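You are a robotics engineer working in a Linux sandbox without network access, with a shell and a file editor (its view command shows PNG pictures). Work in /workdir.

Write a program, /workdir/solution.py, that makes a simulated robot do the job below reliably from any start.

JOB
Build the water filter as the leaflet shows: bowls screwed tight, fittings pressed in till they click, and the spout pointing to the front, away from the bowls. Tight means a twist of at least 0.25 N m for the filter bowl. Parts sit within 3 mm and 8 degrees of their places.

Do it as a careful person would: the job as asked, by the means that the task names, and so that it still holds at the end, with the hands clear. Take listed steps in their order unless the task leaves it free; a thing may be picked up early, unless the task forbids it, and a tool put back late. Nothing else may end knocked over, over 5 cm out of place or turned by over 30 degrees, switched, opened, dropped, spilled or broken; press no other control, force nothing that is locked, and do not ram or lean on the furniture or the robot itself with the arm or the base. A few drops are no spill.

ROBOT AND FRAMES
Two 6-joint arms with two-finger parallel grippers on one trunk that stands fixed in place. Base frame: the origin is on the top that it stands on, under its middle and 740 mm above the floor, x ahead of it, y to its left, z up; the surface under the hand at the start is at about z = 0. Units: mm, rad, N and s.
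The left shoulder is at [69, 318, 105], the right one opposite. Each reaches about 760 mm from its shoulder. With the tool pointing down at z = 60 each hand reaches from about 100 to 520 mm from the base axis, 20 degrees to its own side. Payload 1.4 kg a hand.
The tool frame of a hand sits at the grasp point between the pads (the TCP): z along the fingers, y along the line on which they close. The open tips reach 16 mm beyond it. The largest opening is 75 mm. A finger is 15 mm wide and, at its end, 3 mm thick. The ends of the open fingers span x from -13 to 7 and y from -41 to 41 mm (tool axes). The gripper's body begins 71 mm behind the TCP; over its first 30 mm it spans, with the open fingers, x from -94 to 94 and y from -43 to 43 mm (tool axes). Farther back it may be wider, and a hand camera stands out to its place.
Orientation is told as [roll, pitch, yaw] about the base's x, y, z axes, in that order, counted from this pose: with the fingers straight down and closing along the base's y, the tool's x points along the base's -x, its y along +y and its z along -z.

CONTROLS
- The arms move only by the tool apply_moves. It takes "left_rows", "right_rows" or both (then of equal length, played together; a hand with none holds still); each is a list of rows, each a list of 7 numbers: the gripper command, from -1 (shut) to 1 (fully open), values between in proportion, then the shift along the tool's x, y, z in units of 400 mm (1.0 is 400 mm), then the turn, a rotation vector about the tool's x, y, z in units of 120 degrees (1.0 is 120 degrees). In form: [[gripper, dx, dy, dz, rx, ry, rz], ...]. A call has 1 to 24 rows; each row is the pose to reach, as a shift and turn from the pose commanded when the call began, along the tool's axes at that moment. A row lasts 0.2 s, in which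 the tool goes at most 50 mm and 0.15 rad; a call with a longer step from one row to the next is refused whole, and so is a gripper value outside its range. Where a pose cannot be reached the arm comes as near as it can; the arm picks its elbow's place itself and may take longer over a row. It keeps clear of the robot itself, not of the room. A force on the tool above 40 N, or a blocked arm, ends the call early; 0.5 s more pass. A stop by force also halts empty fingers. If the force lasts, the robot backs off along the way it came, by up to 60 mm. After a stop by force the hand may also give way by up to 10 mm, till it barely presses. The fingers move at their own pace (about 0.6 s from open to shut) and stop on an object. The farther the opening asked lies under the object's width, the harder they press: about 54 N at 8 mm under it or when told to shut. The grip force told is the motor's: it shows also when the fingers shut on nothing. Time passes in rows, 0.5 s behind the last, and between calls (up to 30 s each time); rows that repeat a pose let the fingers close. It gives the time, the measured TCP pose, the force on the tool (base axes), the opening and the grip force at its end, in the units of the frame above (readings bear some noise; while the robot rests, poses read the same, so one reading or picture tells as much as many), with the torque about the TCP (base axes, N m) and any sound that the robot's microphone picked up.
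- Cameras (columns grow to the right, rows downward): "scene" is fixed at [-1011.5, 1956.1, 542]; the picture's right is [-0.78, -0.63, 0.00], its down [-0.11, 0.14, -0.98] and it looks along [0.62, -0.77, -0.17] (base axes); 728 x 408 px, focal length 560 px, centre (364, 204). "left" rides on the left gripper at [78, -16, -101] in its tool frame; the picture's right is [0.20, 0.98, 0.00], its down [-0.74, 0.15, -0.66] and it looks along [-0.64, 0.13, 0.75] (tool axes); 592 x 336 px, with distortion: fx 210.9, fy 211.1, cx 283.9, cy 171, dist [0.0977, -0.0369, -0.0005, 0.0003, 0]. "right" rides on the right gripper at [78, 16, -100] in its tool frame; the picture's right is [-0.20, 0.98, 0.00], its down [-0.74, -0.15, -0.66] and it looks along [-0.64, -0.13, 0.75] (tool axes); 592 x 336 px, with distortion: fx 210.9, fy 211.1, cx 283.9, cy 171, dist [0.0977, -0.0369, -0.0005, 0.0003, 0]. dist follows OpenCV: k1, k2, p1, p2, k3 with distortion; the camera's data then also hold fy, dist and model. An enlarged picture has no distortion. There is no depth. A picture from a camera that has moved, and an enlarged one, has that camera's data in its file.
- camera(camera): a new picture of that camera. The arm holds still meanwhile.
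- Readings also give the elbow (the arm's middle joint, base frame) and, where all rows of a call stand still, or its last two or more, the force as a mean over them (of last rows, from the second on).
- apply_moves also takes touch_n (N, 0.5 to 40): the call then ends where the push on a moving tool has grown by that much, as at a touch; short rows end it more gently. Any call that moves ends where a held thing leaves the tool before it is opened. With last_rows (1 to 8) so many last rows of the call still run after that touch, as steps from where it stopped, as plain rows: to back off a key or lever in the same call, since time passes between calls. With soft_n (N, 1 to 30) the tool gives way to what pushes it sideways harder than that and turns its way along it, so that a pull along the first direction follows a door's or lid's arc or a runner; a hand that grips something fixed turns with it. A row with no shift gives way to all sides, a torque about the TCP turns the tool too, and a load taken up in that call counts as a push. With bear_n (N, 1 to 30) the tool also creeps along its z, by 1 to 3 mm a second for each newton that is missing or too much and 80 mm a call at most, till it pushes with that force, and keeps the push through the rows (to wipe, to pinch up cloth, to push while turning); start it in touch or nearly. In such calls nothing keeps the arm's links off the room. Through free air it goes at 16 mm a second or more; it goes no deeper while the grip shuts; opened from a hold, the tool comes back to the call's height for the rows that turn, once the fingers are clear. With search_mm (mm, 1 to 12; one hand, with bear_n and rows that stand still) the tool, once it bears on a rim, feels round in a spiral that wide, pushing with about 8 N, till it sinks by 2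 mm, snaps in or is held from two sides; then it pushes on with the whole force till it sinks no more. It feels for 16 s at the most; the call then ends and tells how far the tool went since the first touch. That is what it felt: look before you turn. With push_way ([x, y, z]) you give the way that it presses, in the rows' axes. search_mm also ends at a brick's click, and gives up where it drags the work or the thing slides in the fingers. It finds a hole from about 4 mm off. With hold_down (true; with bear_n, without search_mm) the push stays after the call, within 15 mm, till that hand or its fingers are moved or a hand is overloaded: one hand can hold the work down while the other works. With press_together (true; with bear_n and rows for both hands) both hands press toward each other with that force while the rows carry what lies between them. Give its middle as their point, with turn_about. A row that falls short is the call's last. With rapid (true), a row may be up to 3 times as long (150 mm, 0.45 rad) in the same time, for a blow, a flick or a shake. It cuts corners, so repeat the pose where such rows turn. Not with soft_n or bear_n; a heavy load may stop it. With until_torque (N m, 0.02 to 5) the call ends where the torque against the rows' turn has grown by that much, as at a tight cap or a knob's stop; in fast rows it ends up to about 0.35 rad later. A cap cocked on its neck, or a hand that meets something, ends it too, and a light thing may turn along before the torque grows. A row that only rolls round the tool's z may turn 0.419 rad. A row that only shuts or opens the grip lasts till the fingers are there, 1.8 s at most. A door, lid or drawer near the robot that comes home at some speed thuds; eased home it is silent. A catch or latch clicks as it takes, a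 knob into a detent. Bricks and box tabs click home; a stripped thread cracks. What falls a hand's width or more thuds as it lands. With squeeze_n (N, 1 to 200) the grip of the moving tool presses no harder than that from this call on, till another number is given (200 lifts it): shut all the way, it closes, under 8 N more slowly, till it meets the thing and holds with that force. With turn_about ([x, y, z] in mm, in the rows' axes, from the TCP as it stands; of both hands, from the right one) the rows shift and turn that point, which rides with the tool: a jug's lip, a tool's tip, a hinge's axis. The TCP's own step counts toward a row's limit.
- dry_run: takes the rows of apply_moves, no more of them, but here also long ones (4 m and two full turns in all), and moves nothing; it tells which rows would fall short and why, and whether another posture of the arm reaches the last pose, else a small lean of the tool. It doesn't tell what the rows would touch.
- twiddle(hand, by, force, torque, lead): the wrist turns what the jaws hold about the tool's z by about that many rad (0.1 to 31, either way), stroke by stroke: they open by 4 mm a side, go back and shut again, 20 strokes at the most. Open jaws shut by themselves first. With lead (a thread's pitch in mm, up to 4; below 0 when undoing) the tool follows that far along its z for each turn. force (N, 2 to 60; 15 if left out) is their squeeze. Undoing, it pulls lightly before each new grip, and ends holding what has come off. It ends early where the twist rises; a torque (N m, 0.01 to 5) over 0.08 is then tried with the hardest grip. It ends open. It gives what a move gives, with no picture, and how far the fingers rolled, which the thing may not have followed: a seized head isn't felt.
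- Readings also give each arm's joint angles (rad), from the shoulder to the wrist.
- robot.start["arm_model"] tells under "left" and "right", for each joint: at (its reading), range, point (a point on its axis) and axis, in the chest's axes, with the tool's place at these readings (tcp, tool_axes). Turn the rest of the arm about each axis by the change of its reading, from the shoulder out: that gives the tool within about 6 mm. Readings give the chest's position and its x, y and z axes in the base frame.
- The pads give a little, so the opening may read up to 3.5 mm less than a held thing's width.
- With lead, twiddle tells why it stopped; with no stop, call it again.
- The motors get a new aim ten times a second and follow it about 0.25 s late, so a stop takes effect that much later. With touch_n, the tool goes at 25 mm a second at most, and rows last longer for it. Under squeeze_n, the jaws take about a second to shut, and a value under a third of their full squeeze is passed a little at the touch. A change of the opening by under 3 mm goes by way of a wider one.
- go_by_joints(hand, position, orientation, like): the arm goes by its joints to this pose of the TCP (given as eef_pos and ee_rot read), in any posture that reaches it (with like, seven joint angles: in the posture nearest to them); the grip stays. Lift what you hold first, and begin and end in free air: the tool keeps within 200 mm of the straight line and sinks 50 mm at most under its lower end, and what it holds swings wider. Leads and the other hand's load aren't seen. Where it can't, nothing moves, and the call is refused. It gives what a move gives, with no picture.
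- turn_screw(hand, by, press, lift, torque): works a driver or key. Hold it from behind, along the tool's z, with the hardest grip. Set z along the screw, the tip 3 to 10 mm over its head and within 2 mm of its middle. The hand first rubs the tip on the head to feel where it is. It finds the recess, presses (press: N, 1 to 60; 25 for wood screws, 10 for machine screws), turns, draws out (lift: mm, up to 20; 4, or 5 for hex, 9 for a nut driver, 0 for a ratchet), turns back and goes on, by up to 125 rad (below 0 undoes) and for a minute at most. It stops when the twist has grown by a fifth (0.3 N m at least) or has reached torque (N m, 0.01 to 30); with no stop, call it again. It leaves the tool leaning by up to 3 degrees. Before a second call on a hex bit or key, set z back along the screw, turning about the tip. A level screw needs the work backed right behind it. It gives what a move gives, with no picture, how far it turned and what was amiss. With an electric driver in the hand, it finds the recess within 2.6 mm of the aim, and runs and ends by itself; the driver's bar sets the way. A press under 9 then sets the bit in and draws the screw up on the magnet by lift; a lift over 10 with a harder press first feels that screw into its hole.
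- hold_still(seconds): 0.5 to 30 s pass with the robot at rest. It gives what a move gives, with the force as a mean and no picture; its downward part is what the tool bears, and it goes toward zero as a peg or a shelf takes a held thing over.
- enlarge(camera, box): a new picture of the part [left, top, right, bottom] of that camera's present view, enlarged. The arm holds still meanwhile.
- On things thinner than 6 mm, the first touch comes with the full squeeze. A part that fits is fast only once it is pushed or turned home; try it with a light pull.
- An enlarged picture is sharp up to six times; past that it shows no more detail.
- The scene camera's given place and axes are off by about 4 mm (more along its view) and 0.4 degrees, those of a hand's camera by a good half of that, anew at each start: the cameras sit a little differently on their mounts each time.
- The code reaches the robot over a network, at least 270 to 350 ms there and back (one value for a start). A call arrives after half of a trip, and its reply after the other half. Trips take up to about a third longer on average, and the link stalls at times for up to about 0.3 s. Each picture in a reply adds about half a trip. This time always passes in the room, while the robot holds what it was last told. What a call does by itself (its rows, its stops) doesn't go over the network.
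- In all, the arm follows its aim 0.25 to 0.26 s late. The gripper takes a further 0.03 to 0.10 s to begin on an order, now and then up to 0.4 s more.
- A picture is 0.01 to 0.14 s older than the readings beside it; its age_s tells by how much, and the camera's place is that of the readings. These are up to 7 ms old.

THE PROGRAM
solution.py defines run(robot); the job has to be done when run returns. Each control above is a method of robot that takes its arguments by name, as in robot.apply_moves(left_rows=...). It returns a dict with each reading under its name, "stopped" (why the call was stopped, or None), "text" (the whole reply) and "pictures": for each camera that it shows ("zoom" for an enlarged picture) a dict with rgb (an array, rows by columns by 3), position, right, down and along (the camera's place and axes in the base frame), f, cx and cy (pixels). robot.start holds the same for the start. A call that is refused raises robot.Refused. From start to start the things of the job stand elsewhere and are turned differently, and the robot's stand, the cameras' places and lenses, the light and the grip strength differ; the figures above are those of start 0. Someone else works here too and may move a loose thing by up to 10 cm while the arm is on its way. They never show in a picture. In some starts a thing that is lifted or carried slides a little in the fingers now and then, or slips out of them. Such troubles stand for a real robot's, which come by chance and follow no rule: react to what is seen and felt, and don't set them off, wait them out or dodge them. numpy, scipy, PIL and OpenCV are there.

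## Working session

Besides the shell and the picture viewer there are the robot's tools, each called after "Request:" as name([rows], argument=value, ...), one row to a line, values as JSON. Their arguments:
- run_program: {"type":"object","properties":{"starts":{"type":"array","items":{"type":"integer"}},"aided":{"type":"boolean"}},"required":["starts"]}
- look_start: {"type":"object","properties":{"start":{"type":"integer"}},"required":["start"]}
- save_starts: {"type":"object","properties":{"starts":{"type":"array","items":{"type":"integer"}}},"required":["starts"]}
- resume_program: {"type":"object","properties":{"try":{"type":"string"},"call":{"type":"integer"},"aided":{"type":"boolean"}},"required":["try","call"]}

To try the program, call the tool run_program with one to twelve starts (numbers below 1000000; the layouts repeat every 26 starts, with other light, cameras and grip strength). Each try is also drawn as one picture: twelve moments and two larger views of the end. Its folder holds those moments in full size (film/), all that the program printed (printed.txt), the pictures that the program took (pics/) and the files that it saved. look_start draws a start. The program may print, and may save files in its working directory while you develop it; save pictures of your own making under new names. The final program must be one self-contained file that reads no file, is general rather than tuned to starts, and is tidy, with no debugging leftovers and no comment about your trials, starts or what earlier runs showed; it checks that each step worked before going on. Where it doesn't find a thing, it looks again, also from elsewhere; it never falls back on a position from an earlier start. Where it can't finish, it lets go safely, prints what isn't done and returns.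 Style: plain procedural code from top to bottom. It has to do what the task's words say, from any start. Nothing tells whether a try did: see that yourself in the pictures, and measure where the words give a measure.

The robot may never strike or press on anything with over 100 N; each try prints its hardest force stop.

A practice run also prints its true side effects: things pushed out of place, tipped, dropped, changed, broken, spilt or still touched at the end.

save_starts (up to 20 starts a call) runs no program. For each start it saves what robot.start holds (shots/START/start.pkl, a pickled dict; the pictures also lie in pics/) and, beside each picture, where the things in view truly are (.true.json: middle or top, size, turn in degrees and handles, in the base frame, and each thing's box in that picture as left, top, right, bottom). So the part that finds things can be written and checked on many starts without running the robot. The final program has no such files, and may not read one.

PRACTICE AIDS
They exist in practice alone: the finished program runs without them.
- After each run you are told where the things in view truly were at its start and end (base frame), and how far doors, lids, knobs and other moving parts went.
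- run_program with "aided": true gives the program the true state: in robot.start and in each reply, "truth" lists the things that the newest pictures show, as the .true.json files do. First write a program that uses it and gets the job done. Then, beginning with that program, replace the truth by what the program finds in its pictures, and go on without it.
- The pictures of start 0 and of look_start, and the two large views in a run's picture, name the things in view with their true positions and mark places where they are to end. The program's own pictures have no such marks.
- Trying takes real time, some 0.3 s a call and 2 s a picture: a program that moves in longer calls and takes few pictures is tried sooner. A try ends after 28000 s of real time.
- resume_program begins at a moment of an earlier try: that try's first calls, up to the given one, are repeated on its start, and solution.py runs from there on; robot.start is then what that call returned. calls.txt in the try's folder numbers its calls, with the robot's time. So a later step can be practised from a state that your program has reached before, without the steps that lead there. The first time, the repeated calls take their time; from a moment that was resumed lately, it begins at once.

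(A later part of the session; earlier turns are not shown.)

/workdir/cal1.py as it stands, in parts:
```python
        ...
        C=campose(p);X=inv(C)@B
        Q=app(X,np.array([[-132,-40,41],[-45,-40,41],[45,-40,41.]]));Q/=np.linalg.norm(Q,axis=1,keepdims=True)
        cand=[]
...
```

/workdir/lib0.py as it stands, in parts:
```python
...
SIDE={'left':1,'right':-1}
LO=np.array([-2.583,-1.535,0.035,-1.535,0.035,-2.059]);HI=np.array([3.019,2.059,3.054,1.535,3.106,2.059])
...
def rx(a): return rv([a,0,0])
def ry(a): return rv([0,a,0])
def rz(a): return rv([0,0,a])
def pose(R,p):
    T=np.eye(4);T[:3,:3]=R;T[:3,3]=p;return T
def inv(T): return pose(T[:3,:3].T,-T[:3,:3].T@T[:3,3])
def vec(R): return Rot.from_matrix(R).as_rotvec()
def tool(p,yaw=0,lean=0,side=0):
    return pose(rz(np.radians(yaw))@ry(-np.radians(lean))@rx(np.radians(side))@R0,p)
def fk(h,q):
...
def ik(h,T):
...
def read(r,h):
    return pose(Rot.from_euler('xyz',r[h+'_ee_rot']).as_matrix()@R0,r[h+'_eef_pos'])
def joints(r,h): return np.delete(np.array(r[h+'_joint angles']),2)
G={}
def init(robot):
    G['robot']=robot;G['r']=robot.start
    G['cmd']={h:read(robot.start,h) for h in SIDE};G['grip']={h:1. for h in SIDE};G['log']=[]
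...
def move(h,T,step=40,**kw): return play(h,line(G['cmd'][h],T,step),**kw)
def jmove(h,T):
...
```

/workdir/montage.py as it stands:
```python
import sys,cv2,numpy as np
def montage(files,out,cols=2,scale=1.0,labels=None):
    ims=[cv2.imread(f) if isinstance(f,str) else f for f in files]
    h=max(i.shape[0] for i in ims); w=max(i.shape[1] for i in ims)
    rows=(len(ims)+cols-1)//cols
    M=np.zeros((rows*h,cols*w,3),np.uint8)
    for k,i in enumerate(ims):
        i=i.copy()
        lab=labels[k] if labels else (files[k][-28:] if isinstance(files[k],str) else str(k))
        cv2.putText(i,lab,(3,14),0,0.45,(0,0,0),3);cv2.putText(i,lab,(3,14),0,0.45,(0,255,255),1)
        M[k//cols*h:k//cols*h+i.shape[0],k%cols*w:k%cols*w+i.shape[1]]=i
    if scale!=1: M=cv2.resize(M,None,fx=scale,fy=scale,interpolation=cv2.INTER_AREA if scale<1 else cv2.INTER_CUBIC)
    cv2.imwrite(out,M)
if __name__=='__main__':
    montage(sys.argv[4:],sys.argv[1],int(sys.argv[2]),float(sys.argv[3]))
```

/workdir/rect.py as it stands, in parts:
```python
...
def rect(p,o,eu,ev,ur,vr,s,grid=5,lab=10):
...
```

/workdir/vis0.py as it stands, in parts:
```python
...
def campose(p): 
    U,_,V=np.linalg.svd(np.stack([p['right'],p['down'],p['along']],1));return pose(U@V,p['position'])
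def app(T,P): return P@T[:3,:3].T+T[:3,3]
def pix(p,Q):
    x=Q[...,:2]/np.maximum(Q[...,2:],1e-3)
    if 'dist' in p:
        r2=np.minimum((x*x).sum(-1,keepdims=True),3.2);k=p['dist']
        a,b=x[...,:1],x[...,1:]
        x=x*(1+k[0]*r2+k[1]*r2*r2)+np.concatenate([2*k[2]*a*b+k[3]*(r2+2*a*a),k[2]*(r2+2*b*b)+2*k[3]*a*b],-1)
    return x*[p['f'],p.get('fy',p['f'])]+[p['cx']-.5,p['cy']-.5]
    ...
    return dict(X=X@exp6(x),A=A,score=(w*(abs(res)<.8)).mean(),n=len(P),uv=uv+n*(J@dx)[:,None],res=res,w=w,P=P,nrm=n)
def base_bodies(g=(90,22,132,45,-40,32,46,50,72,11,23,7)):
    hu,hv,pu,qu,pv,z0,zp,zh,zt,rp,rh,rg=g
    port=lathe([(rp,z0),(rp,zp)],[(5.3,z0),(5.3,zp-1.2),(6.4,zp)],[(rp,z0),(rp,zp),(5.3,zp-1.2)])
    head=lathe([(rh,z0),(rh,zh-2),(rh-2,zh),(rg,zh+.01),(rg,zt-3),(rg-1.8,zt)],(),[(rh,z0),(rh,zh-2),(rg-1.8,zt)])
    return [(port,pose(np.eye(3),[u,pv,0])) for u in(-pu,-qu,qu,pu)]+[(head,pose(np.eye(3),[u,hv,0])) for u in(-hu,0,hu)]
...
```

```bash
cd /workdir; sed -i 's/g=(90,22,132,45,-40,32,46,50,72,11,23,7)/g=(90,23,135,45,-40,32.2,46.4,50,72,11,23.3,7)/' vis0.py; sed -i 's/\[-132,-40,41\]/[-135,-40,41]/' cal1.py; python3 cal1.py runs/007_start9 runs/007_start22 >/dev/null; cat > cal3.py <<'E'
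from vis0 import *
res=[r for r in pickle.load(open('tmp/cal1.pkl','rb')) if r[7]['score']>.62]
def chain(h,q):
    s=SIDE[h];A=rz(-s*q[0]);O=np.array([60,300*s,64.]);S=np.array([60,300*s,105.])+A@[20,0,0]
    E=S+A@ry(q[1])@[0,0,264.];W=E+A@ry(q[1]+q[2]-np.pi/2)@[245,0,60.]
    B=A@ry(q[1]+q[2]+q[3]-np.pi);C=W+B@[0,0,-74.];R=B@rx(s*(q[4]-np.pi/2))
    return np.array([O,S,E,W,C,C]),np.array([[0,0,1],A[:,1],A[:,1],A[:,1],B[:,0],R[:,2]]),C-R[:,2]*75
def torque(h,q):
    P,Ax,Gp=chain(h,q);pts=[(P[1]+P[2])/2,(P[2]+P[3])/2,P[3],P[4],Gp];ms=[1.3,.9,.4,.4,.8];first=[1,2,3,4,5]
    return np.array([sum(np.cross(p-P[j],[0,0,-9.81*m])@Ax[j]/1000 for p,m,f in zip(pts,ms,first) if f>=j) for j in range(6)])
def twist(P,a): return np.r_[np.cross(P,a),a]
def log6(T): return np.r_[T[:3,3],vec(T[:3,:3])]
def basis(h,r,Tc,C,opts):
    q=joints(r,h);P,Ax,_=chain(h,q);tw=[twist(p,a) for p,a in zip(P,Ax)];tau=torque(h,q);cols=[];sd=[];names=[]
    def add(n,t,s): cols.append(t);sd.append(s);names.append(n)
    for j in range(6): add('o%d'%j,tw[j],.04)
    for k in range(3): add('t%d'%k,np.eye(6)[k],3.)
    for k in range(3): add('ct%d'%k,np.r_[C[:3,k],0,0,0],2.5)
    for k in range(3): add('cr%d'%k,twist(C[:3,3],C[:3,k]),.005)
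    if 'tilt' in opts:
        for k in range(2): add('b%d'%k,twist(P[0],np.eye(3)[k]),.02)
    if 'sag' in opts:
        for j in range(1,5): add('g%d'%j,tw[j]*tau[j],.02)
    if 'play' in opts:
        for j in range(3,5): add('p%d'%j,tw[j]*np.tanh(tau[j]/.05),.02)
    if 'gain' in opts:
        for j in range(6): add('k%d'%j,tw[j]*(q[j]-[0,.4,1.3,1.2,1.57,0][j]),.03)
    if 'dir' in opts:
        dq=(ik(h,Tc)-q)*np.array([-SIDE[h],1,1,1,SIDE[h],SIDE[h]])
        for j in range(6): add('d%d'%j,tw[j]*np.tanh(dq[j]/.004),.02)
    if 'tool' in opts:
        T=read(r,h)
        for k in range(2): add('tr%d'%k,twist(T[:3,3],T[:3,k]),.04)
    return np.array(cols).T,np.array(sd),names
def adj(T):
    R=T[:3,:3];p=T[:3,3];return np.block([[R,np.cross(p,R.T).T],[0*R,R]])
for run in sorted({r[0] for r in res}):
  for h in SIDE:
    rs=[r for r in res if r[0]==run and r[2]==h];print(run,h,len(rs))
    for opts in((),('tilt',),('sag',),('gain',),('dir',),('tool',),('play',),('sag','gain','dir','play','tilt','tool')):
        rows=[]
        for _,k,_,r,p,Tc,B,f in rs:
            C=campose(p);Ct=B@inv(f['X']);e=log6(Ct@inv(C))
            M,sd,names=basis(h,r,Tc,C,opts);Ai=adj(inv(B));L=np.linalg.cholesky(f['A']).T@Ai
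            rows.append((M,e,L,read(r,h)[:3,3]))
        J=np.vstack([L@M for M,e,L,_ in rows]);y=np.concatenate([L@e for M,e,L,_ in rows])
        x=np.linalg.solve(J.T@J+np.diag(1/sd**2),J.T@y)
        E=np.array([adj(pose(np.eye(3),-t))@(e-M@x) for M,e,L,t in rows])
        print('  ',opts,'chi %.1f'%np.sqrt(np.mean((J@x-y)**2)),E[:,:3].std(0),np.degrees(E[:,3:]).std(0))
    print('     ',' '.join('%s=%.2f'%(n,v if n[0]=='t' and n[1]!='r' or n[:2]=='ct' else np.degrees(v)) for n,v in zip(names,x)))
E
python3 cal3.py
```

```text
runs/007_start22 left 18
   () chi 3.1 [0.84 1.19 1.12] [0.19 0.27 0.17]
   ('tilt',) chi 3.0 [0.88 1.18 0.93] [0.2  0.25 0.17]
   ('sag',) chi 2.6 [1.35 1.31 1.07] [0.19 0.35 0.22]
   ('gain',) chi 2.7 [1.19 1.23 0.99] [0.19 0.38 0.24]
   ('dir',) chi 1.9 [1.   0.95 0.83] [0.18 0.32 0.13]
   ('tool',) chi 3.1 [0.85 1.2  1.12] [0.19 0.27 0.17]
   ('play',) chi 3.0 [0.92 1.18 1.15] [0.17 0.28 0.17]
   ('sag', 'gain', 'dir', 'play', 'tilt', 'tool') chi 1.3 [0.79 0.65 0.65] [0.14 0.28 0.13]
      o0=-0.53 o1=1.14 o2=-3.43 o3=-0.88 o4=1.32 o5=0.84 t0=-18.09 t1=4.46 t2=2.96 ct0=2.49 ct1=0.33 ct2=-4.51 cr0=-0.04 cr1=0.10 cr2=-0.02 b0=-0.21 b1=0.46 g1=0.01 g2=0.02 g3=-0.12 g4=2.75 p3=-0.22 p4=0.09 k0=-0.43 k1=0.42 k2=0.88 k3=-0.15 k4=1.33 k5=0.06 d0=-0.18 d1=-0.02 d2=0.01 d3=-0.02 d4=-0.09 d5=-0.11 tr0=0.17 tr1=-0.08
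runs/007_start22 right 18
   () chi 3.5 [1.27 1.35 1.7 ] [0.18 0.2  0.24]
   ('tilt',) chi 3.4 [1.14 1.43 1.63] [0.17 0.31 0.21]
   ('sag',) chi 3.3 [1.15 1.09 1.72] [0.16 0.22 0.2 ]
   ('gain',) chi 2.8 [0.8  0.85 1.18] [0.17 0.18 0.2 ]
   ('dir',) chi 2.1 [1.19 1.1  1.35] [0.15 0.2  0.21]
   ('tool',) chi 3.5 [1.27 1.36 1.71] [0.18 0.2  0.24]
   ('play',) chi 3.4 [1.22 1.35 1.74] [0.16 0.2  0.22]
   ('sag', 'gain', 'dir', 'play', 'tilt', 'tool') chi 1.1 [0.61 0.76 0.98] [0.16 0.22 0.16]
      o0=-1.53 o1=-0.91 o2=1.33 o3=0.62 o4=1.97 o5=2.01 t0=-1.84 t1=-2.36 t2=5.28 ct0=1.62 ct1=1.26 ct2=-0.66 cr0=-0.05 cr1=0.08 cr2=-0.04 b0=-0.42 b1=0.02 g1=0.14 g2=-0.24 g3=0.28 g4=-0.05 p3=0.16 p4=0.11 k0=0.97 k1=1.10 k2=1.59 k3=0.66 k4=-0.11 k5=-0.20 d0=-0.19 d1=-0.08 d2=-0.04 d3=-0.06 d4=-0.04 d5=-0.10 tr0=0.17 tr1=0.03
runs/007_start9 left 16
   () chi 2.5 [1.61 0.9  0.83] [0.21 0.31 0.16]
   ('tilt',) chi 2.5 [1.62 0.9  0.83] [0.21 0.32 0.16]
   ('sag',) chi 2.2 [1.47 0.92 0.79] [0.21 0.33 0.15]
   ('gain',) chi 2.0 [1.41 0.7  0.61] [0.21 0.32 0.14]
   ('dir',) chi 1.6 [1.48 0.65 0.59] [0.18 0.35 0.12]
   ('tool',) chi 2.5 [1.61 0.91 0.83] [0.22 0.31 0.16]
   ('play',) chi 2.4 [1.58 1.11 0.89] [0.28 0.3  0.17]
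   ('sag', 'gain', 'dir', 'play', 'tilt', 'tool') chi 0.9 [1.18 0.47 0.57] [0.12 0.28 0.1 ]
      o0=0.07 o1=0.11 o2=-3.79 o3=-0.67 o4=1.99 o5=-0.12 t0=-7.78 t1=-2.57 t2=2.66 ct0=0.92 ct1=-0.33 ct2=-3.50 cr0=0.01 cr1=0.04 cr2=0.02 b0=-0.22 b1=-0.55 g1=0.12 g2=0.48 g3=0.67 g4=1.14 p3=-0.17 p4=0.10 k0=-0.15 k1=-0.43 k2=1.00 k3=1.51 k4=0.37 k5=-0.02 d0=-0.17 d1=-0.01 d2=-0.04 d3=-0.05 d4=-0.08 d5=-0.04 tr0=-0.18 tr1=-0.07
runs/007_start9 right 18
   () chi 3.6 [1.67 1.68 1.71] [0.21 0.21 0.19]
   ('tilt',) chi 3.5 [1.54 1.95 1.64] [0.27 0.34 0.18]
   ('sag',) chi 3.4 [1.96 1.57 1.9 ] [0.27 0.33 0.2 ]
   ('gain',) chi 2.9 [1.02 0.9  0.92] [0.24 0.23 0.18]
   ('dir',) chi 2.4 [1.77 1.56 1.62] [0.19 0.25 0.11]
   ('tool',) chi 3.6 [1.67 1.68 1.72] [0.22 0.21 0.19]
   ('play',) chi 3.5 [1.67 1.74 1.85] [0.19 0.23 0.18]
   ('sag', 'gain', 'dir', 'play', 'tilt', 'tool') chi 0.9 [0.85 0.6  1.03] [0.17 0.24 0.1 ]
      o0=0.41 o1=-2.11 o2=-0.54 o3=2.50 o4=-1.03 o5=-1.66 t0=18.74 t1=-8.82 t2=2.66 ct0=0.35 ct1=-0.25 ct2=1.32 cr0=0.01 cr1=-0.02 cr2=0.01 b0=-0.58 b1=-0.97 g1=0.43 g2=0.01 g3=1.29 g4=0.34 p3=0.63 p4=-0.03 k0=0.43 k1=-1.26 k2=1.95 k3=2.39 k4=-0.22 k5=-0.03 d0=-0.19 d1=-0.17 d2=-0.06 d3=-0.03 d4=-0.11 d5=0.02 tr0=0.12 tr1=-0.39
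```

```bash
cd /workdir
cat > cal4.py <<'E'
from vis0 import *
def chain(h,q):
    s=SIDE[h];A=rz(-s*q[0]);O=np.array([60,300*s,64.]);S=np.array([60,300*s,105.])+A@[20,0,0]
    E=S+A@ry(q[1])@[0,0,264.];W=E+A@ry(q[1]+q[2]-np.pi/2)@[245,0,60.]
    B=A@ry(q[1]+q[2]+q[3]-np.pi);C=W+B@[0,0,-74.];R=B@rx(s*(q[4]-np.pi/2))
    return np.array([O,S,E,W,C,C]),np.array([[0,0,-s],A[:,1],A[:,1],A[:,1],s*B[:,0],s*R[:,2]])
import matplotlib; matplotlib.use('Agg'); import matplotlib.pyplot as plt
E
python3 -c "import matplotlib" ; sed -i '$d' cal4.py; cat >> cal4.py <<'E'
for run in('runs/007_start9','runs/007_start22'):
  out,b=pickle.load(open(run+'/out.pkl','rb'))
  for hh in SIDE:
    D=[];Tq=[];S=[];prev=None
    for h,r,p,Tc in out:
        if h!=hh: continue
        q=ik(h,read(r,h));qc=ik(h,Tc);P,A=chain(h,q);t=read(r,h)[:3,3]
        tau=np.cross(A,t-P)@r[h+'_force']/1000+A@r[h+'_moment']
        if prev is not None: D.append(qc-q);Tq.append(tau);S.append(np.sign(qc-prev))
        prev=qc
    D,Tq,S=map(np.array,(D,Tq,S))
    print(run,hh);print(' lag deg*sign: mean',np.degrees(D*S).mean(0),'sd',np.degrees(D*S).std(0),'bias',np.degrees(D-S*(D*S).mean(0)).mean(0))
    print(' K',np.array([np.polyfit(D[:,j],Tq[:,j],1)[0] for j in range(6)]),'corr',np.array([np.corrcoef(D[:,j],Tq[:,j])[0,1] for j in range(6)]),'tau',np.abs(Tq).mean(0))
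print(np.hstack([np.degrees(D),S,Tq])[:10])
E
python3 cal4.py
```

```text
runs/007_start9 left
 lag deg*sign: mean [0.43 0.57 0.97 0.94 0.98 0.74] sd [0.14 0.25 0.28 0.19 0.23 0.11] bias [-0.03 -0.08  0.02 -0.05  0.09 -0.03]
 K [-36.08  20.88 -65.86  25.48   6.28  -8.34] corr [-0.82  0.42 -0.95  0.66  0.59 -0.75] tau [0.3  0.52 1.15 0.59 0.16 0.12]
runs/007_start9 right
 lag deg*sign: mean [0.35 0.95 0.97 0.7  0.92 0.65] sd [0.19 0.36 0.38 0.2  0.17 0.18] bias [-0.03 -0.   -0.24  0.02 -0.05 -0.  ]
 K [-17.76  33.2  -83.08  15.91   2.49  -3.84] corr [-0.38  0.88 -0.95  0.17  0.31 -0.29] tau [0.24 0.64 1.51 1.1  0.11 0.13]
runs/007_start22 left
 lag deg*sign: mean [0.38 0.68 0.88 0.89 0.97 0.76] sd [0.21 0.25 0.39 0.32 0.25 0.26] bias [ 0.05 -0.02  0.   -0.08  0.03  0.03]
 K [-27.73  17.13 -63.64  20.38   2.02  -6.79] corr [-0.63  0.39 -0.88  0.47  0.22 -0.61] tau [0.27 0.51 1.2  0.69 0.13 0.13]
runs/007_start22 right
 lag deg*sign: mean [0.24 1.06 1.12 1.07 0.78 0.72] sd [0.22 0.63 0.72 0.37 0.2  0.18] bias [-0.08  0.14 -0.5   0.11 -0.06  0.05]
 K [-16.82  34.1  -75.76  47.84   0.01  -5.9 ] corr [-0.21  0.79 -0.94  0.66  0.   -0.43] tau [0.39 0.87 1.68 1.28 0.1  0.14]
[[ 0.4   1.6  -1.93  1.56  1.12  1.17  1.    1.   -1.    1.    1.    1.   -0.68  1.44  2.46  2.15  0.2  -0.42]
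 [-0.5  -0.91  0.54 -0.84 -0.99 -0.55 -1.   -1.    1.   -1.   -1.   -1.   -0.3  -0.68 -1.44 -0.84  0.07 -0.09]
 [-0.08  1.23 -1.62 -0.57  0.73  0.57  1.    1.   -1.   -1.    1.    1.   -0.47  0.75  1.53  1.31  0.1   0.07]
 [-0.49 -0.75  0.68  0.85 -0.68  0.73 -1.   -1.    1.    1.   -1.    1.    0.3  -0.76 -1.83 -1.34 -0.14  0.08]
 [-0.24  1.95 -2.04  1.31 -0.59 -0.52 -1.    1.   -1.    1.   -1.   -1.    0.02  1.32  2.21  2.23 -0.01  0.3 ]
 [ 0.04 -0.69  0.07 -0.64  0.94  0.67  1.   -1.    1.   -1.    1.    1.    0.43 -0.48 -1.49 -0.96 -0.04 -0.04]
 [-0.54  1.73 -2.11  1.66 -0.85 -0.8  -1.    1.   -1.    1.   -1.   -1.    0.47  1.48  2.37  2.23 -0.11  0.28]
 [ 0.32 -0.54 -0.2  -0.65 -0.64 -0.33 -1.   -1.    1.   -1.   -1.   -1.   -0.67 -1.03 -2.   -1.59  0.21 -0.17]
 [-0.13 -1.42  0.88 -1.43  0.56  0.71  1.   -1.    1.   -1.    1.    1.    0.12 -0.74 -1.69 -1.38 -0.   -0.19]
 [-0.52 -0.93  0.85 -0.96 -0.92  0.5  -1.   -1.    1.   -1.   -1.    1.   -0.46 -0.32 -1.46 -1.07  0.16 -0.03]]Traceback (most recent call last):
  File "<string>", line 1, in <module>
    import matplotlib
ModuleNotFoundError: No module named 'matplotlib'
```

```bash
cd /workdir; cat > exp4.py <<'E'
def run(robot):
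    init(robot);h='left';out=[]
    p=robot.start['pictures']['scene']
    def zoom(c,half,name):
        d=np.array(c)-p['position']
        u,v=p['cx']+p['f']*d@p['right']/(d@p['along']), p['cy']+p['f']*d@p['down']/(d@p['along'])
        w=max(61,p['f']*half/np.linalg.norm(d))
        u=np.clip(u,w,728-w);v=np.clip(v,w*.56,408-w*.56)
        r=robot.enlarge(camera='scene',box=[int(u-w),int(v-w*.56),int(u+w),int(v+w*.56)])
        out.append((name,c,r['pictures']['zoom'],read(G['r'],h)))
    move(h,tool([350,293,200],0,20))
    c=np.array([370,330,190.]);d=c-p['position'];d/=np.linalg.norm(d);az=np.degrees(np.arctan2(d[1],d[0]));el=np.degrees(np.arcsin(-d[2]))
    for g in(1,-1):
        G['grip'][h]=g
        for name,T in(('side',tool(c,az+90,25,el)),('front',tool(c,az,-el,-25))):
            if jmove(h,T) is None: continue
            G['r']=robot.hold_still(seconds=1);zoom(c-T[:3,2]*60,165,name);zoom(c-T[:3,2]*25,80,name)
            r=robot.enlarge(camera=h,box=[150,60,430,220]);out.append(('hand',G['r']['left_width'],r['pictures']['zoom'],read(G['r'],h)))
    pickle.dump(out,open('out.pkl','wb'))
    T=tool([330,200,200],-20,30);jmove(h,T);q0=ik(h,T)
    for k,d in enumerate([0,.5,1,1.5,2,3,2.5,2,1.5,1,.5,0,-.5,-1,-1,-1]):
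        r=move(h,fk(h,q0+np.radians(d)*np.array([1,1,-1,1,1,1])));a=np.degrees(ik(h,read(r,h))-q0)
        r=robot.hold_still(seconds=.5)
        print(d,a,np.degrees(ik(h,read(r,h))-q0),r['left_force'],r['left_moment'])
    for lean in(0,35):
        T=tool([300+lean*4,500,60],35,lean);jmove(h,tool([350,450,200],20,25));jmove(h,T)
        for z in(25,18,14,10,6,2,-4,-10,-16,-24,-10,5,25):
            T[2,3]=z;r=move(h,T.copy());r=robot.hold_still(seconds=.5)
            print(z,read(r,h)[:3,3]-T[:3,3],np.degrees(ik(h,T)-ik(h,read(r,h))),r['left_force'],r['left_moment'])
        T[2,3]=130;move(h,T.copy())
E
cat lib0.py exp4.py > solution.py
```

```text
(no output)
```

Request:
run_program(starts=[7])

```text
start 7: the program ran to its end; ended at 115 s after 92 calls; force stops 0; side effects: none; picture: runs/008_start7/film.png
truly, at the start (base frame, mm): filter base middle [397.0, 110.0, 36.0], turned -91.0 degrees; seal ring middle [189.0, 319.0, 23.0], turned 112.0 degrees; sediment cartridge middle [505.0, 220.0, 43.0], turned 80.0 degrees; seal ring middle [222.0, 239.0, 23.0], turned 112.0 degrees; carbon cartridge middle [362.0, 319.0, 43.0], turned -14.0 degrees; seal ring middle [254.0, 160.0, 23.0], turned 112.0 degrees; ceramic cartridge middle [480.0, 341.0, 43.0], turned 108.0 degrees; filter bowl middle [326.0, -117.0, 54.0], turned 67.0 degrees; filter bowl middle [414.0, -100.0, 54.0], turned 91.0 degrees; filter bowl middle [505.0, -137.0, 54.0], turned 97.0 degrees; hose nipple middle [498.0, -59.0, 23.0], turned -16.0 degrees; red knob middle [164.0, -51.0, 17.0], turned 124.0 degrees; spout middle [237.0, -84.0, 73.0], turned -3.0 degrees; corner post middle [410.0, -210.0, 50.0], turned 90.0 degrees; short rail middle [396.0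, -313.0, 7.0], turned 0.0 degrees; short rail middle [396.0, -266.0, 7.0], turned 0.0 degrees
truly, at the end (base frame, mm): filter base middle [397.0, 110.0, 36.0], turned -91.0 degrees; seal ring middle [189.0, 319.0, 23.0], turned 112.0 degrees; sediment cartridge middle [505.0, 220.0, 43.0], turned 80.0 degrees; seal ring middle [222.0, 239.0, 23.0], turned 112.0 degrees; carbon cartridge middle [362.0, 319.0, 43.0], turned -14.0 degrees; seal ring middle [254.0, 160.0, 23.0], turned 112.0 degrees; ceramic cartridge middle [480.0, 341.0, 43.0], turned 108.0 degrees; filter bowl middle [326.0, -117.0, 54.0], turned 67.0 degrees; filter bowl middle [414.0, -100.0, 54.0], turned 91.0 degrees; filter bowl middle [505.0, -137.0, 54.0], turned 97.0 degrees; hose nipple middle [498.0, -59.0, 23.0], turned -16.0 degrees; blue knob middle [301.0, 10.0, 17.0], turned 149.0 degrees; red knob middle [164.0, -51.0, 17.0], turned 124.0 degrees; spout middle [237.0, -84.0, 73.0], turned -3.0 degrees; corner post middle [410.0, -210.0, 50.0], turned 90.0 degrees; short rail middle [396.0, -313.0, 7.0], turned 0.0 degrees
 0.08]
25 [3.6 0.3 6.5] [-0.13  0.38  1.14 -0.95  0.74  1.07] [0.4, 1.0, 1.1] [-0.08, 0.04, -0.05]
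18 [5.1 1.2 9. ] [-0.15  0.66  1.43 -1.07  0.78  1.05] [0.9, 0.1, 2.0] [-0.06, -0.01, -0.03]
14 [4.8 0.9 8.8] [-0.14  0.86  1.12 -0.85  0.79  0.94] [-0.7, 0.0, 2.2] [-0.09, 0.06, -0.08]
10 [4.6 1.2 9. ] [-0.08  0.9   1.13 -0.89  0.79  1.  ] [-0.1, 0.5, 1.1] [-0.09, 0.04, -0.05]
6 [4.7 1.8 9.8] [-0.06  0.9   1.32 -1.07  0.68  0.96] [0.8, 0.0, 4.2] [0.01, 0.01, -0.04]
2 [ 4.8  1.9 13.5] [-0.02  1.2   1.8  -1.86  0.73  0.89] [0.9, 0.0, 7.5] [-0.05, 0.03, -0.06]
-4 [ 4.7  1.9 19. ] [-0.01  1.78  2.35 -2.93  0.74  0.9 ] [0.8, 1.9, 11.6] [-0.04, 0.04, -0.08]
-10 [ 4.9  1.7 24.5] [-0.05  2.31  2.95 -4.06  0.74  0.86] [3.5, 2.3, 16.0] [-0.03, 0.01, -0.09]
-16 [ 4.9  1.7 30.2] [-0.07  3.1   3.28 -4.95  0.7   0.84] [2.3, 1.7, 18.3] [-0.06, 0.01, -0.08]
-24 [ 4.9  1.5 37.6] [-0.09  4.07  3.77 -6.23  0.72  0.82] [2.0, 1.3, 22.7] [-0.1, 0.03, -0.12]
-10 [ 4.6  1.4 24.7] [-0.07  2.78  2.4  -3.57  0.72  0.84] [0.7, 0.2, 14.5] [-0.02, -0.02, -0.05]
5 [ 4.5  1.4 10.5] [-0.06  1.46  0.77 -0.62  0.72  0.85] [-0.5, -1.3, 7.5] [0.01, -0.09, -0.08]
25 [ 0.1 -2.6 -3.9] [-0.13 -0.01 -0.93  0.88  0.68  0.78] [-2.9, -2.0, -1.9] [-0.02, -0.09, -0.04]
25 [-2.1  0.6  3.9] [ 0.52  0.82 -0.21 -0.38  1.01  0.67] [1.0, 1.6, 1.7] [-0.06, 0.07, -0.08]
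18 [0.8 2.  8.4] [ 0.51  1.05  0.31 -0.43  1.01  0.67] [-0.3, 0.9, 2.2] [-0.05, 0.07, -0.09]
14 [ 1.1  2.1 11.5] [ 0.51  1.37  0.6  -0.93  1.03  0.73] [-1.1, 1.3, 5.7] [-0.1, 0.14, -0.06]
10 [ 1.1  2.1 15.1] [ 0.48  1.75  1.01 -1.72  0.96  0.7 ] [-2.1, -0.8, 9.2] [-0.09, 0.17, -0.09]
6 [ 1.3  2.  18.8] [ 0.45  2.12  1.45 -2.54  0.94  0.68] [-3.1, -0.4, 11.1] [-0.1, 0.23, -0.06]
2 [ 1.3  2.  22.5] [ 0.41  2.49  1.93 -3.45  0.81  0.64] [-3.2, -1.7, 12.4] [-0.15, 0.21, -0.04]
-4 [ 1.1  2.1 27.9] [ 0.43  3.22  2.29 -4.42  0.81  0.66] [-3.8, -1.4, 16.3] [-0.15, 0.27, -0.09]
-10 [ 1.1  1.9 33.4] [ 0.3   4.01  2.53 -5.25  0.55  0.67] [-6.9, -3.6, 20.8] [-0.13, 0.29, -0.1]
-16 [ 1.3  1.8 38.9] [ 0.21  4.76  2.86 -6.18  0.37  0.7 ] [-8.5, -4.2, 22.9] [-0.22, 0.33, -0.05]
-24 [ 1.1  1.9 46.1] [ 0.2   5.86  3.14 -7.34  0.28  0.71] [-10.0, -5.6, 26.5] [-0.24, 0.42, -0.05]
-10 [ 0.9  1.9 33.6] [ 0.18  4.33  1.9  -4.47  0.2   0.7 ] [-8.8, -4.6, 18.8] [-0.2, 0.26, -0.07]
5 [ 0.9  2.  19.4] [ 0.19  2.67  0.5  -1.41  0.21  0.71] [-6.9, -3.6, 9.7] [-0.04, 0.05, -0.03]
25 [-0.6  0.7  1.1] [ 0.13  0.74 -1.17  1.45  0.21  0.69] [-4.6, -1.3, 0.1] [0.05, -0.03, -0.02]
```

```bash
cd /workdir; head -18 runs/008_start7/printed.txt; cat > t.py <<'E'
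from rect import *
o=pickle.load(open('runs/008_start7/out.pkl','rb'));print([x[0] for x in o])
ims=[]
for x in o:
    T=x[3]
    if x[0]=='side' and len(ims)<1: ims.append(rect(x[2],T[:3,3],T[:3,0],-T[:3,2],(-125,105),(-25,160),3.4,10,20))
for x in o:
    T=x[3]
    if x[0]=='front' and len(ims)<2: ims.append(rect(x[2],T[:3,3],T[:3,1],-T[:3,2],(-110,110),(-25,160),3.4,10,20))
cv2.imwrite('tmp/m.png',np.hstack(ims))
E
python3 t.py
```

```text
unreachable
unreachable
unreachable
unreachable
0 [-0.83  0.98 -0.63  0.54 -0.2   0.38] [-0.81  1.06 -0.7   0.65 -0.16  0.45] [3.1, -1.1, 3.1] [0.0, 0.07, 0.03]
0.5 [-0.53  1.06 -0.66  0.6  -0.02  0.49] [-0.51  1.06 -0.64  0.58 -0.01  0.51] [1.5, 0.7, 0.9] [-0.03, 0.03, 0.03]
1 [ 0.24  1.02 -0.51  0.5   0.02  0.57] [ 0.3   1.03 -0.54  0.52  0.11  0.52] [0.6, 1.4, -2.0] [-0.01, 0.02, -0.03]
1.5 [ 0.6   1.   -0.57  0.57  0.23  0.63] [ 0.59  1.02 -0.55  0.55  0.22  0.62] [-1.5, 0.8, -1.6] [-0.06, -0.04, -0.06]
2 [ 1.08  1.26 -0.63  0.67  0.58  0.65] [ 1.14  1.31 -0.71  0.71  0.69  0.86] [-2.5, 2.4, -3.1] [-0.06, -0.05, -0.1]
3 [ 2.34  2.2  -1.39  1.51  1.81  1.62] [ 2.45  2.3  -1.52  1.79  2.19  1.93] [-3.3, 1.7, -3.4] [-0.04, -0.06, -0.07]
2.5 [ 2.31  2.36 -1.66  1.87  2.15  1.86] [ 2.31  2.28 -1.59  1.76  2.15  1.86] [-2.1, 2.3, -2.8] [-0.01, -0.02, -0.03]
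2 [ 2.08  2.29 -1.73  1.89  2.04  1.86] [ 2.07  2.31 -1.78  1.91  2.04  1.85] [-2.1, -0.1, -1.2] [0.02, -0.01, 0.03]
1.5 [ 1.56  2.23 -1.76  1.92  1.87  1.75] [ 1.56  2.25 -1.78  1.91  1.87  1.75] [0.4, -1.4, 0.3] [0.04, -0.03, 0.03]
1 [ 1.18  1.91 -1.8   1.92  1.67  1.66] [ 1.19  1.9  -1.68  1.81  1.67  1.67] [3.0, -2.7, 2.9] [0.01, 0.07, 0.1]
0.5 [ 0.7   1.4  -1.41  1.62  1.2   1.18] [ 0.68  1.49 -1.5   1.67  1.02  0.96] [1.8, -2.5, 3.2] [0.07, 0.07, 0.12]
0 [ 0.11  1.15 -0.79  1.05  0.66  0.71] [ 0.07  1.06 -0.71  0.84  0.53  0.67] [2.4, -2.6, 3.6] [0.05, 0.04, 0.06]
-0.5 [-0.38  0.65 -0.55  0.68  0.06  0.13] [-0.5   0.64 -0.6   0.8  -0.16 -0.08] [2.9, -2.9, 3.3] [0.07, 0.05, 0.07]
-1 [-0.99  0.18 -0.15  0.35 -0.63 -0.61] [-1.05  0.19 -0.15  0.34 -0.78 -0.65] [3.0, -2.3, 3.1] [0.06, 0.05, 0.09]
[]Traceback (most recent call last):
  File "/workdir/t.py", line 10, in <module>
    cv2.imwrite('tmp/m.png',np.hstack(ims))
                            ~~~~~~~~~^^^^^
    return _nx.concatenate(arrs, 1, dtype=dtype, casting=casting)
           ~~~~~~~~~~~~~~~^^^^^^^^^^^^^^^^^^^^^^^^^^^^^^^^^^^^^^^
ValueError: need at least one array to concatenate
```

View /workdir/tmp/m.png

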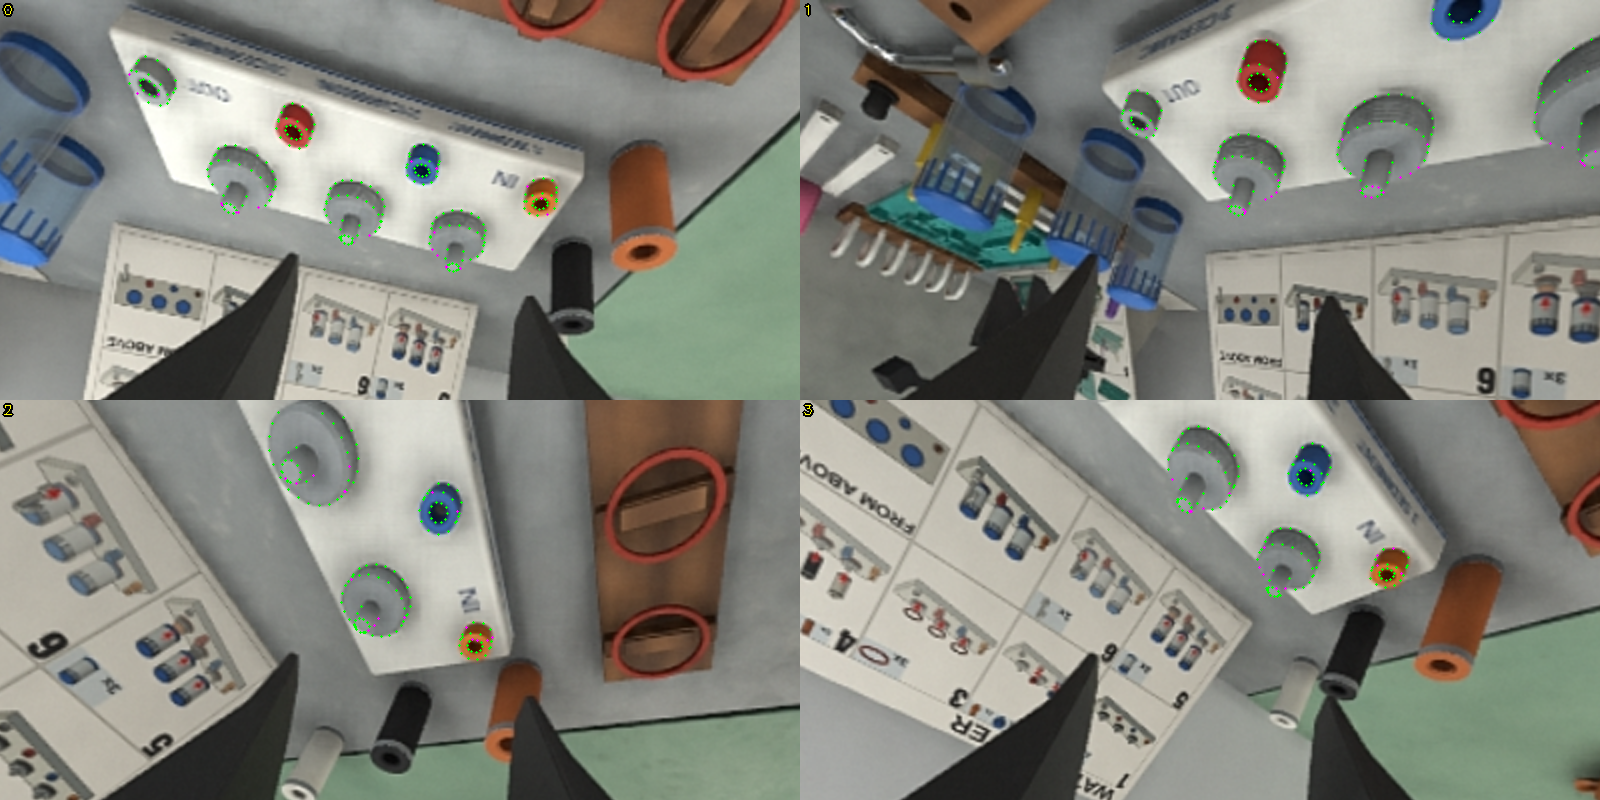

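```bash
cd /workdir
cat > exp5.py <<'E'
def run(robot):
    init(robot);out=[]
    p=robot.start['pictures']['scene']
    def zoom(c,half,name):
        d=np.array(c)-p['position']
        u,v=p['cx']+p['f']*d@p['right']/(d@p['along']), p['cy']+p['f']*d@p['down']/(d@p['along'])
        w=max(61,p['f']*half/np.linalg.norm(d))
        u=np.clip(u,w,728-w);v=np.clip(v,w*.56,408-w*.56)
        r=robot.enlarge(camera='scene',box=[int(u-w),int(v-w*.56),int(u+w),int(v+w*.56)])
        out.append((name,c,r['pictures']['zoom'],read(G['r'],h)))
    h='left'
    move(h,tool([350,293,200],0,20))
    c=np.array([400,370,170.]);d=c-p['position'];d/=np.linalg.norm(d)
    e1=np.cross(d,[0,0,1]);e1/=np.linalg.norm(e1);e2=np.cross(d,e1)
    for g in(1,-1):
        G['grip'][h]=g
        for name in('side','front'):
            best=None
            for a in range(-60,61,5):
              for s in(1,-1):
                z=e2*np.cos(np.radians(a))+e1*np.sin(np.radians(a))
                R=np.stack([np.cross(s*d,z),s*d,z],1) if name=='side' else np.stack([s*d,np.cross(z,s*d),z],1)
                q=ik(h,pose(R,c))
                if q is not None and min((q-LO).min(),(HI-q).min())>.05 and(best is None or abs(a)<best[0]): best=(abs(a),pose(R,c))
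            if best is None: print('none',name);continue
            T=best[1];jmove(h,T)
            G['r']=robot.hold_still(seconds=1);zoom(c-T[:3,2]*80,230,name);zoom(c-T[:3,2]*25,90,name+'z')
    for h in SIDE:
        jmove(h,tool([380,330*SIDE[h],200],20*SIDE[h],50))
        for g in(1,.3,-.4,-1):
            G['grip'][h]=g;move(h,G['cmd'][h]);G['r']=robot.hold_still(seconds=1)
            r=robot.enlarge(camera=h,box=[150,90,430,250]);out.append(('hand'+h,G['r'][h+'_width'],r['pictures']['zoom'],read(G['r'],h)))
    pickle.dump(out,open('out.pkl','wb'))
E
cat lib0.py exp5.py > solution.py
```

```text
(no output)
```

Request:
run_program(starts=[7])

```text
start 7: the program ran to its end; ended at 60 s after 43 calls; force stops 0; side effects: none; picture: runs/009_start7/film.png
truly, at the start (base frame, mm): filter base middle [397.0, 110.0, 36.0], turned -91.0 degrees; seal ring middle [189.0, 319.0, 23.0], turned 112.0 degrees; sediment cartridge middle [505.0, 220.0, 43.0], turned 80.0 degrees; seal ring middle [222.0, 239.0, 23.0], turned 112.0 degrees; carbon cartridge middle [362.0, 319.0, 43.0], turned -14.0 degrees; seal ring middle [254.0, 160.0, 23.0], turned 112.0 degrees; ceramic cartridge middle [480.0, 341.0, 43.0], turned 108.0 degrees; filter bowl middle [326.0, -117.0, 54.0], turned 67.0 degrees; filter bowl middle [414.0, -100.0, 54.0], turned 91.0 degrees; filter bowl middle [505.0, -137.0, 54.0], turned 97.0 degrees; hose nipple middle [498.0, -59.0, 23.0], turned -16.0 degrees; red knob middle [164.0, -51.0, 17.0], turned 124.0 degrees; spout middle [237.0, -84.0, 73.0], turned -3.0 degrees; corner post middle [410.0, -210.0, 50.0], turned 90.0 degrees; short rail middle [396.0, -313.0, 7.0], turned 0.0 degrees; short rail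 middle [396.0, -266.0, 7.0], turned 0.0 degrees
truly, at the end (base frame, mm): filter base middle [397.0, 110.0, 36.0], turned -91.0 degrees; seal ring middle [189.0, 319.0, 23.0], turned 112.0 degrees; sediment cartridge middle [505.0, 220.0, 43.0], turned 80.0 degrees; seal ring middle [222.0, 239.0, 23.0], turned 112.0 degrees; carbon cartridge middle [362.0, 319.0, 43.0], turned -14.0 degrees; seal ring middle [254.0, 160.0, 23.0], turned 112.0 degrees; ceramic cartridge middle [480.0, 341.0, 43.0], turned 108.0 degrees; filter bowl middle [326.0, -117.0, 54.0], turned 67.0 degrees; filter bowl middle [414.0, -100.0, 54.0], turned 91.0 degrees; filter bowl middle [505.0, -137.0, 54.0], turned 97.0 degrees; hose nipple middle [498.0, -59.0, 23.0], turned -16.0 degrees; blue knob middle [301.0, 10.0, 17.0], turned 149.0 degrees; spout middle [237.0, -84.0, 73.0], turned -3.0 degrees; short rail middle [396.0, -313.0, 7.0], turned 0.0 degrees; corner post middle [366.0, -210.0, 50.0], turned 90.0 degrees; glass peg middle [454.0, -210.0, 60.0], turned 90.0 degrees
```

```bash
cd /workdir; cat > t.py <<'E'
from rect import *
o=pickle.load(open('runs/009_start7/out.pkl','rb'));print([x[0] for x in o])
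ims=[]
for x in o:
    T=x[3]
    if x[0]=='side' and len(ims)<1: ims.append(rect(x[2],T[:3,3],T[:3,0],-T[:3,2],(-125,105),(-25,200),3.4,10,20))
for x in o:
    T=x[3]
    if x[0]=='front' and len(ims)<2: ims.append(rect(x[2],T[:3,3],T[:3,1],-T[:3,2],(-110,110),(-25,200),3.4,10,20))
cv2.imwrite('tmp/m.png',(np.hstack(ims)/255)**.7*255)
E
python3 t.py
```

```text
['side', 'sidez', 'front', 'frontz', 'side', 'sidez', 'front', 'frontz', 'handleft', 'handleft', 'handleft', 'handleft', 'handright', 'handright', 'handright', 'handright'][ WARN:0@0.238] global loadsave.cpp:1063 imwrite_ Unsupported depth image for selected encoder is fallbacked to CV_8U.
```

View /workdir/tmp/m.png

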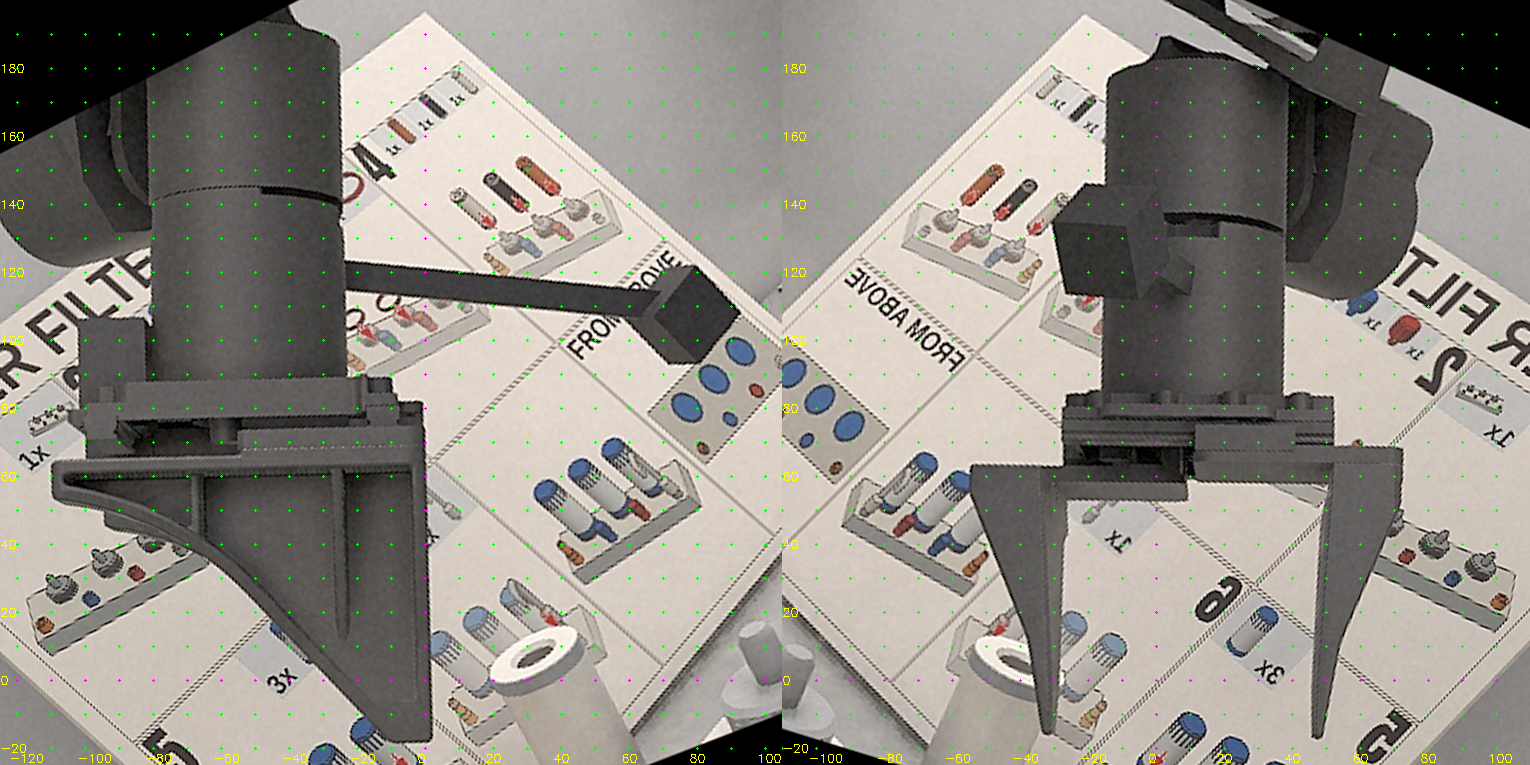

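```bash
cd /workdir
cat > t.py <<'E'
from vis0 import *
from montage import montage
o=pickle.load(open('runs/009_start7/out.pkl','rb'))
ims=[]
for x in o:
    if x[0][:4]!='hand': continue
    p=x[2];w=x[1];X=inv(campose(p))@x[3];print(x[0],w,inv(X)[:3,3],inv(X)[:3,:3].T.round(4).ravel().tolist())
    im=np.ascontiguousarray((p['rgb'][...,::-1]/255)**.6*255).astype(np.uint8)
    for s in(1,-1):
        y=s*w/2
        P=np.array([[7,y,-60],[7,y,16],[-3,y,16],[-52,y,-38],[-3,y,16],[7,y,16],[7,y+3*s,16],[7,y+7*s,-10],[7,y+22*s,-60]])
        cv2.polylines(im,[(pix(p,app(X,P))*16).astype(np.int32)],False,(0,255,0),1,cv2.LINE_AA,4)
    ims.append(im)
montage([ims[i] for i in(0,4,2,6)],'tmp/m.png',2,1.3)
E
python3 t.py
```

```text
handleft 74.8 [  78.54  -15.85 -100.89] [0.2006, 0.9797, 0.0007, -0.7375, 0.1515, -0.6582, -0.6449, 0.1315, 0.7529]
handleft 48.7 [  78.44  -15.74 -100.71] [0.2015, 0.9795, -0.001, -0.737, 0.151, -0.6588, -0.6451, 0.1335, 0.7523]
handleft 22.7 [  78.34  -15.83 -101.14] [0.2016, 0.9795, -0.0004, -0.7372, 0.1515, -0.6584, -0.6449, 0.133, 0.7526]
handleft 0.0 [  78.28  -15.87 -101.07] [0.2019, 0.9794, -0.0008, -0.7374, 0.1515, -0.6583, -0.6446, 0.1335, 0.7528]
handright 75.0 [ 77.9   16.22 -99.56] [-0.2047, 0.9788, -0.0033, -0.7379, -0.1566, -0.6565, -0.6431, -0.1319, 0.7543]
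handright 49.0 [ 77.94  16.5  -99.77] [-0.2053, 0.9787, -0.0018, -0.7384, -0.1561, -0.6561, -0.6424, -0.1333, 0.7547]
handright 23.0 [ 77.94  16.44 -99.61] [-0.2047, 0.9788, -0.0015, -0.7389, -0.1556, -0.6556, -0.6419, -0.1331, 0.7551]
handright 0.0 [ 77.9   16.26 -99.65] [-0.2049, 0.9788, -0.0026, -0.738, -0.1562, -0.6564, -0.6429, -0.1326, 0.7544]
```

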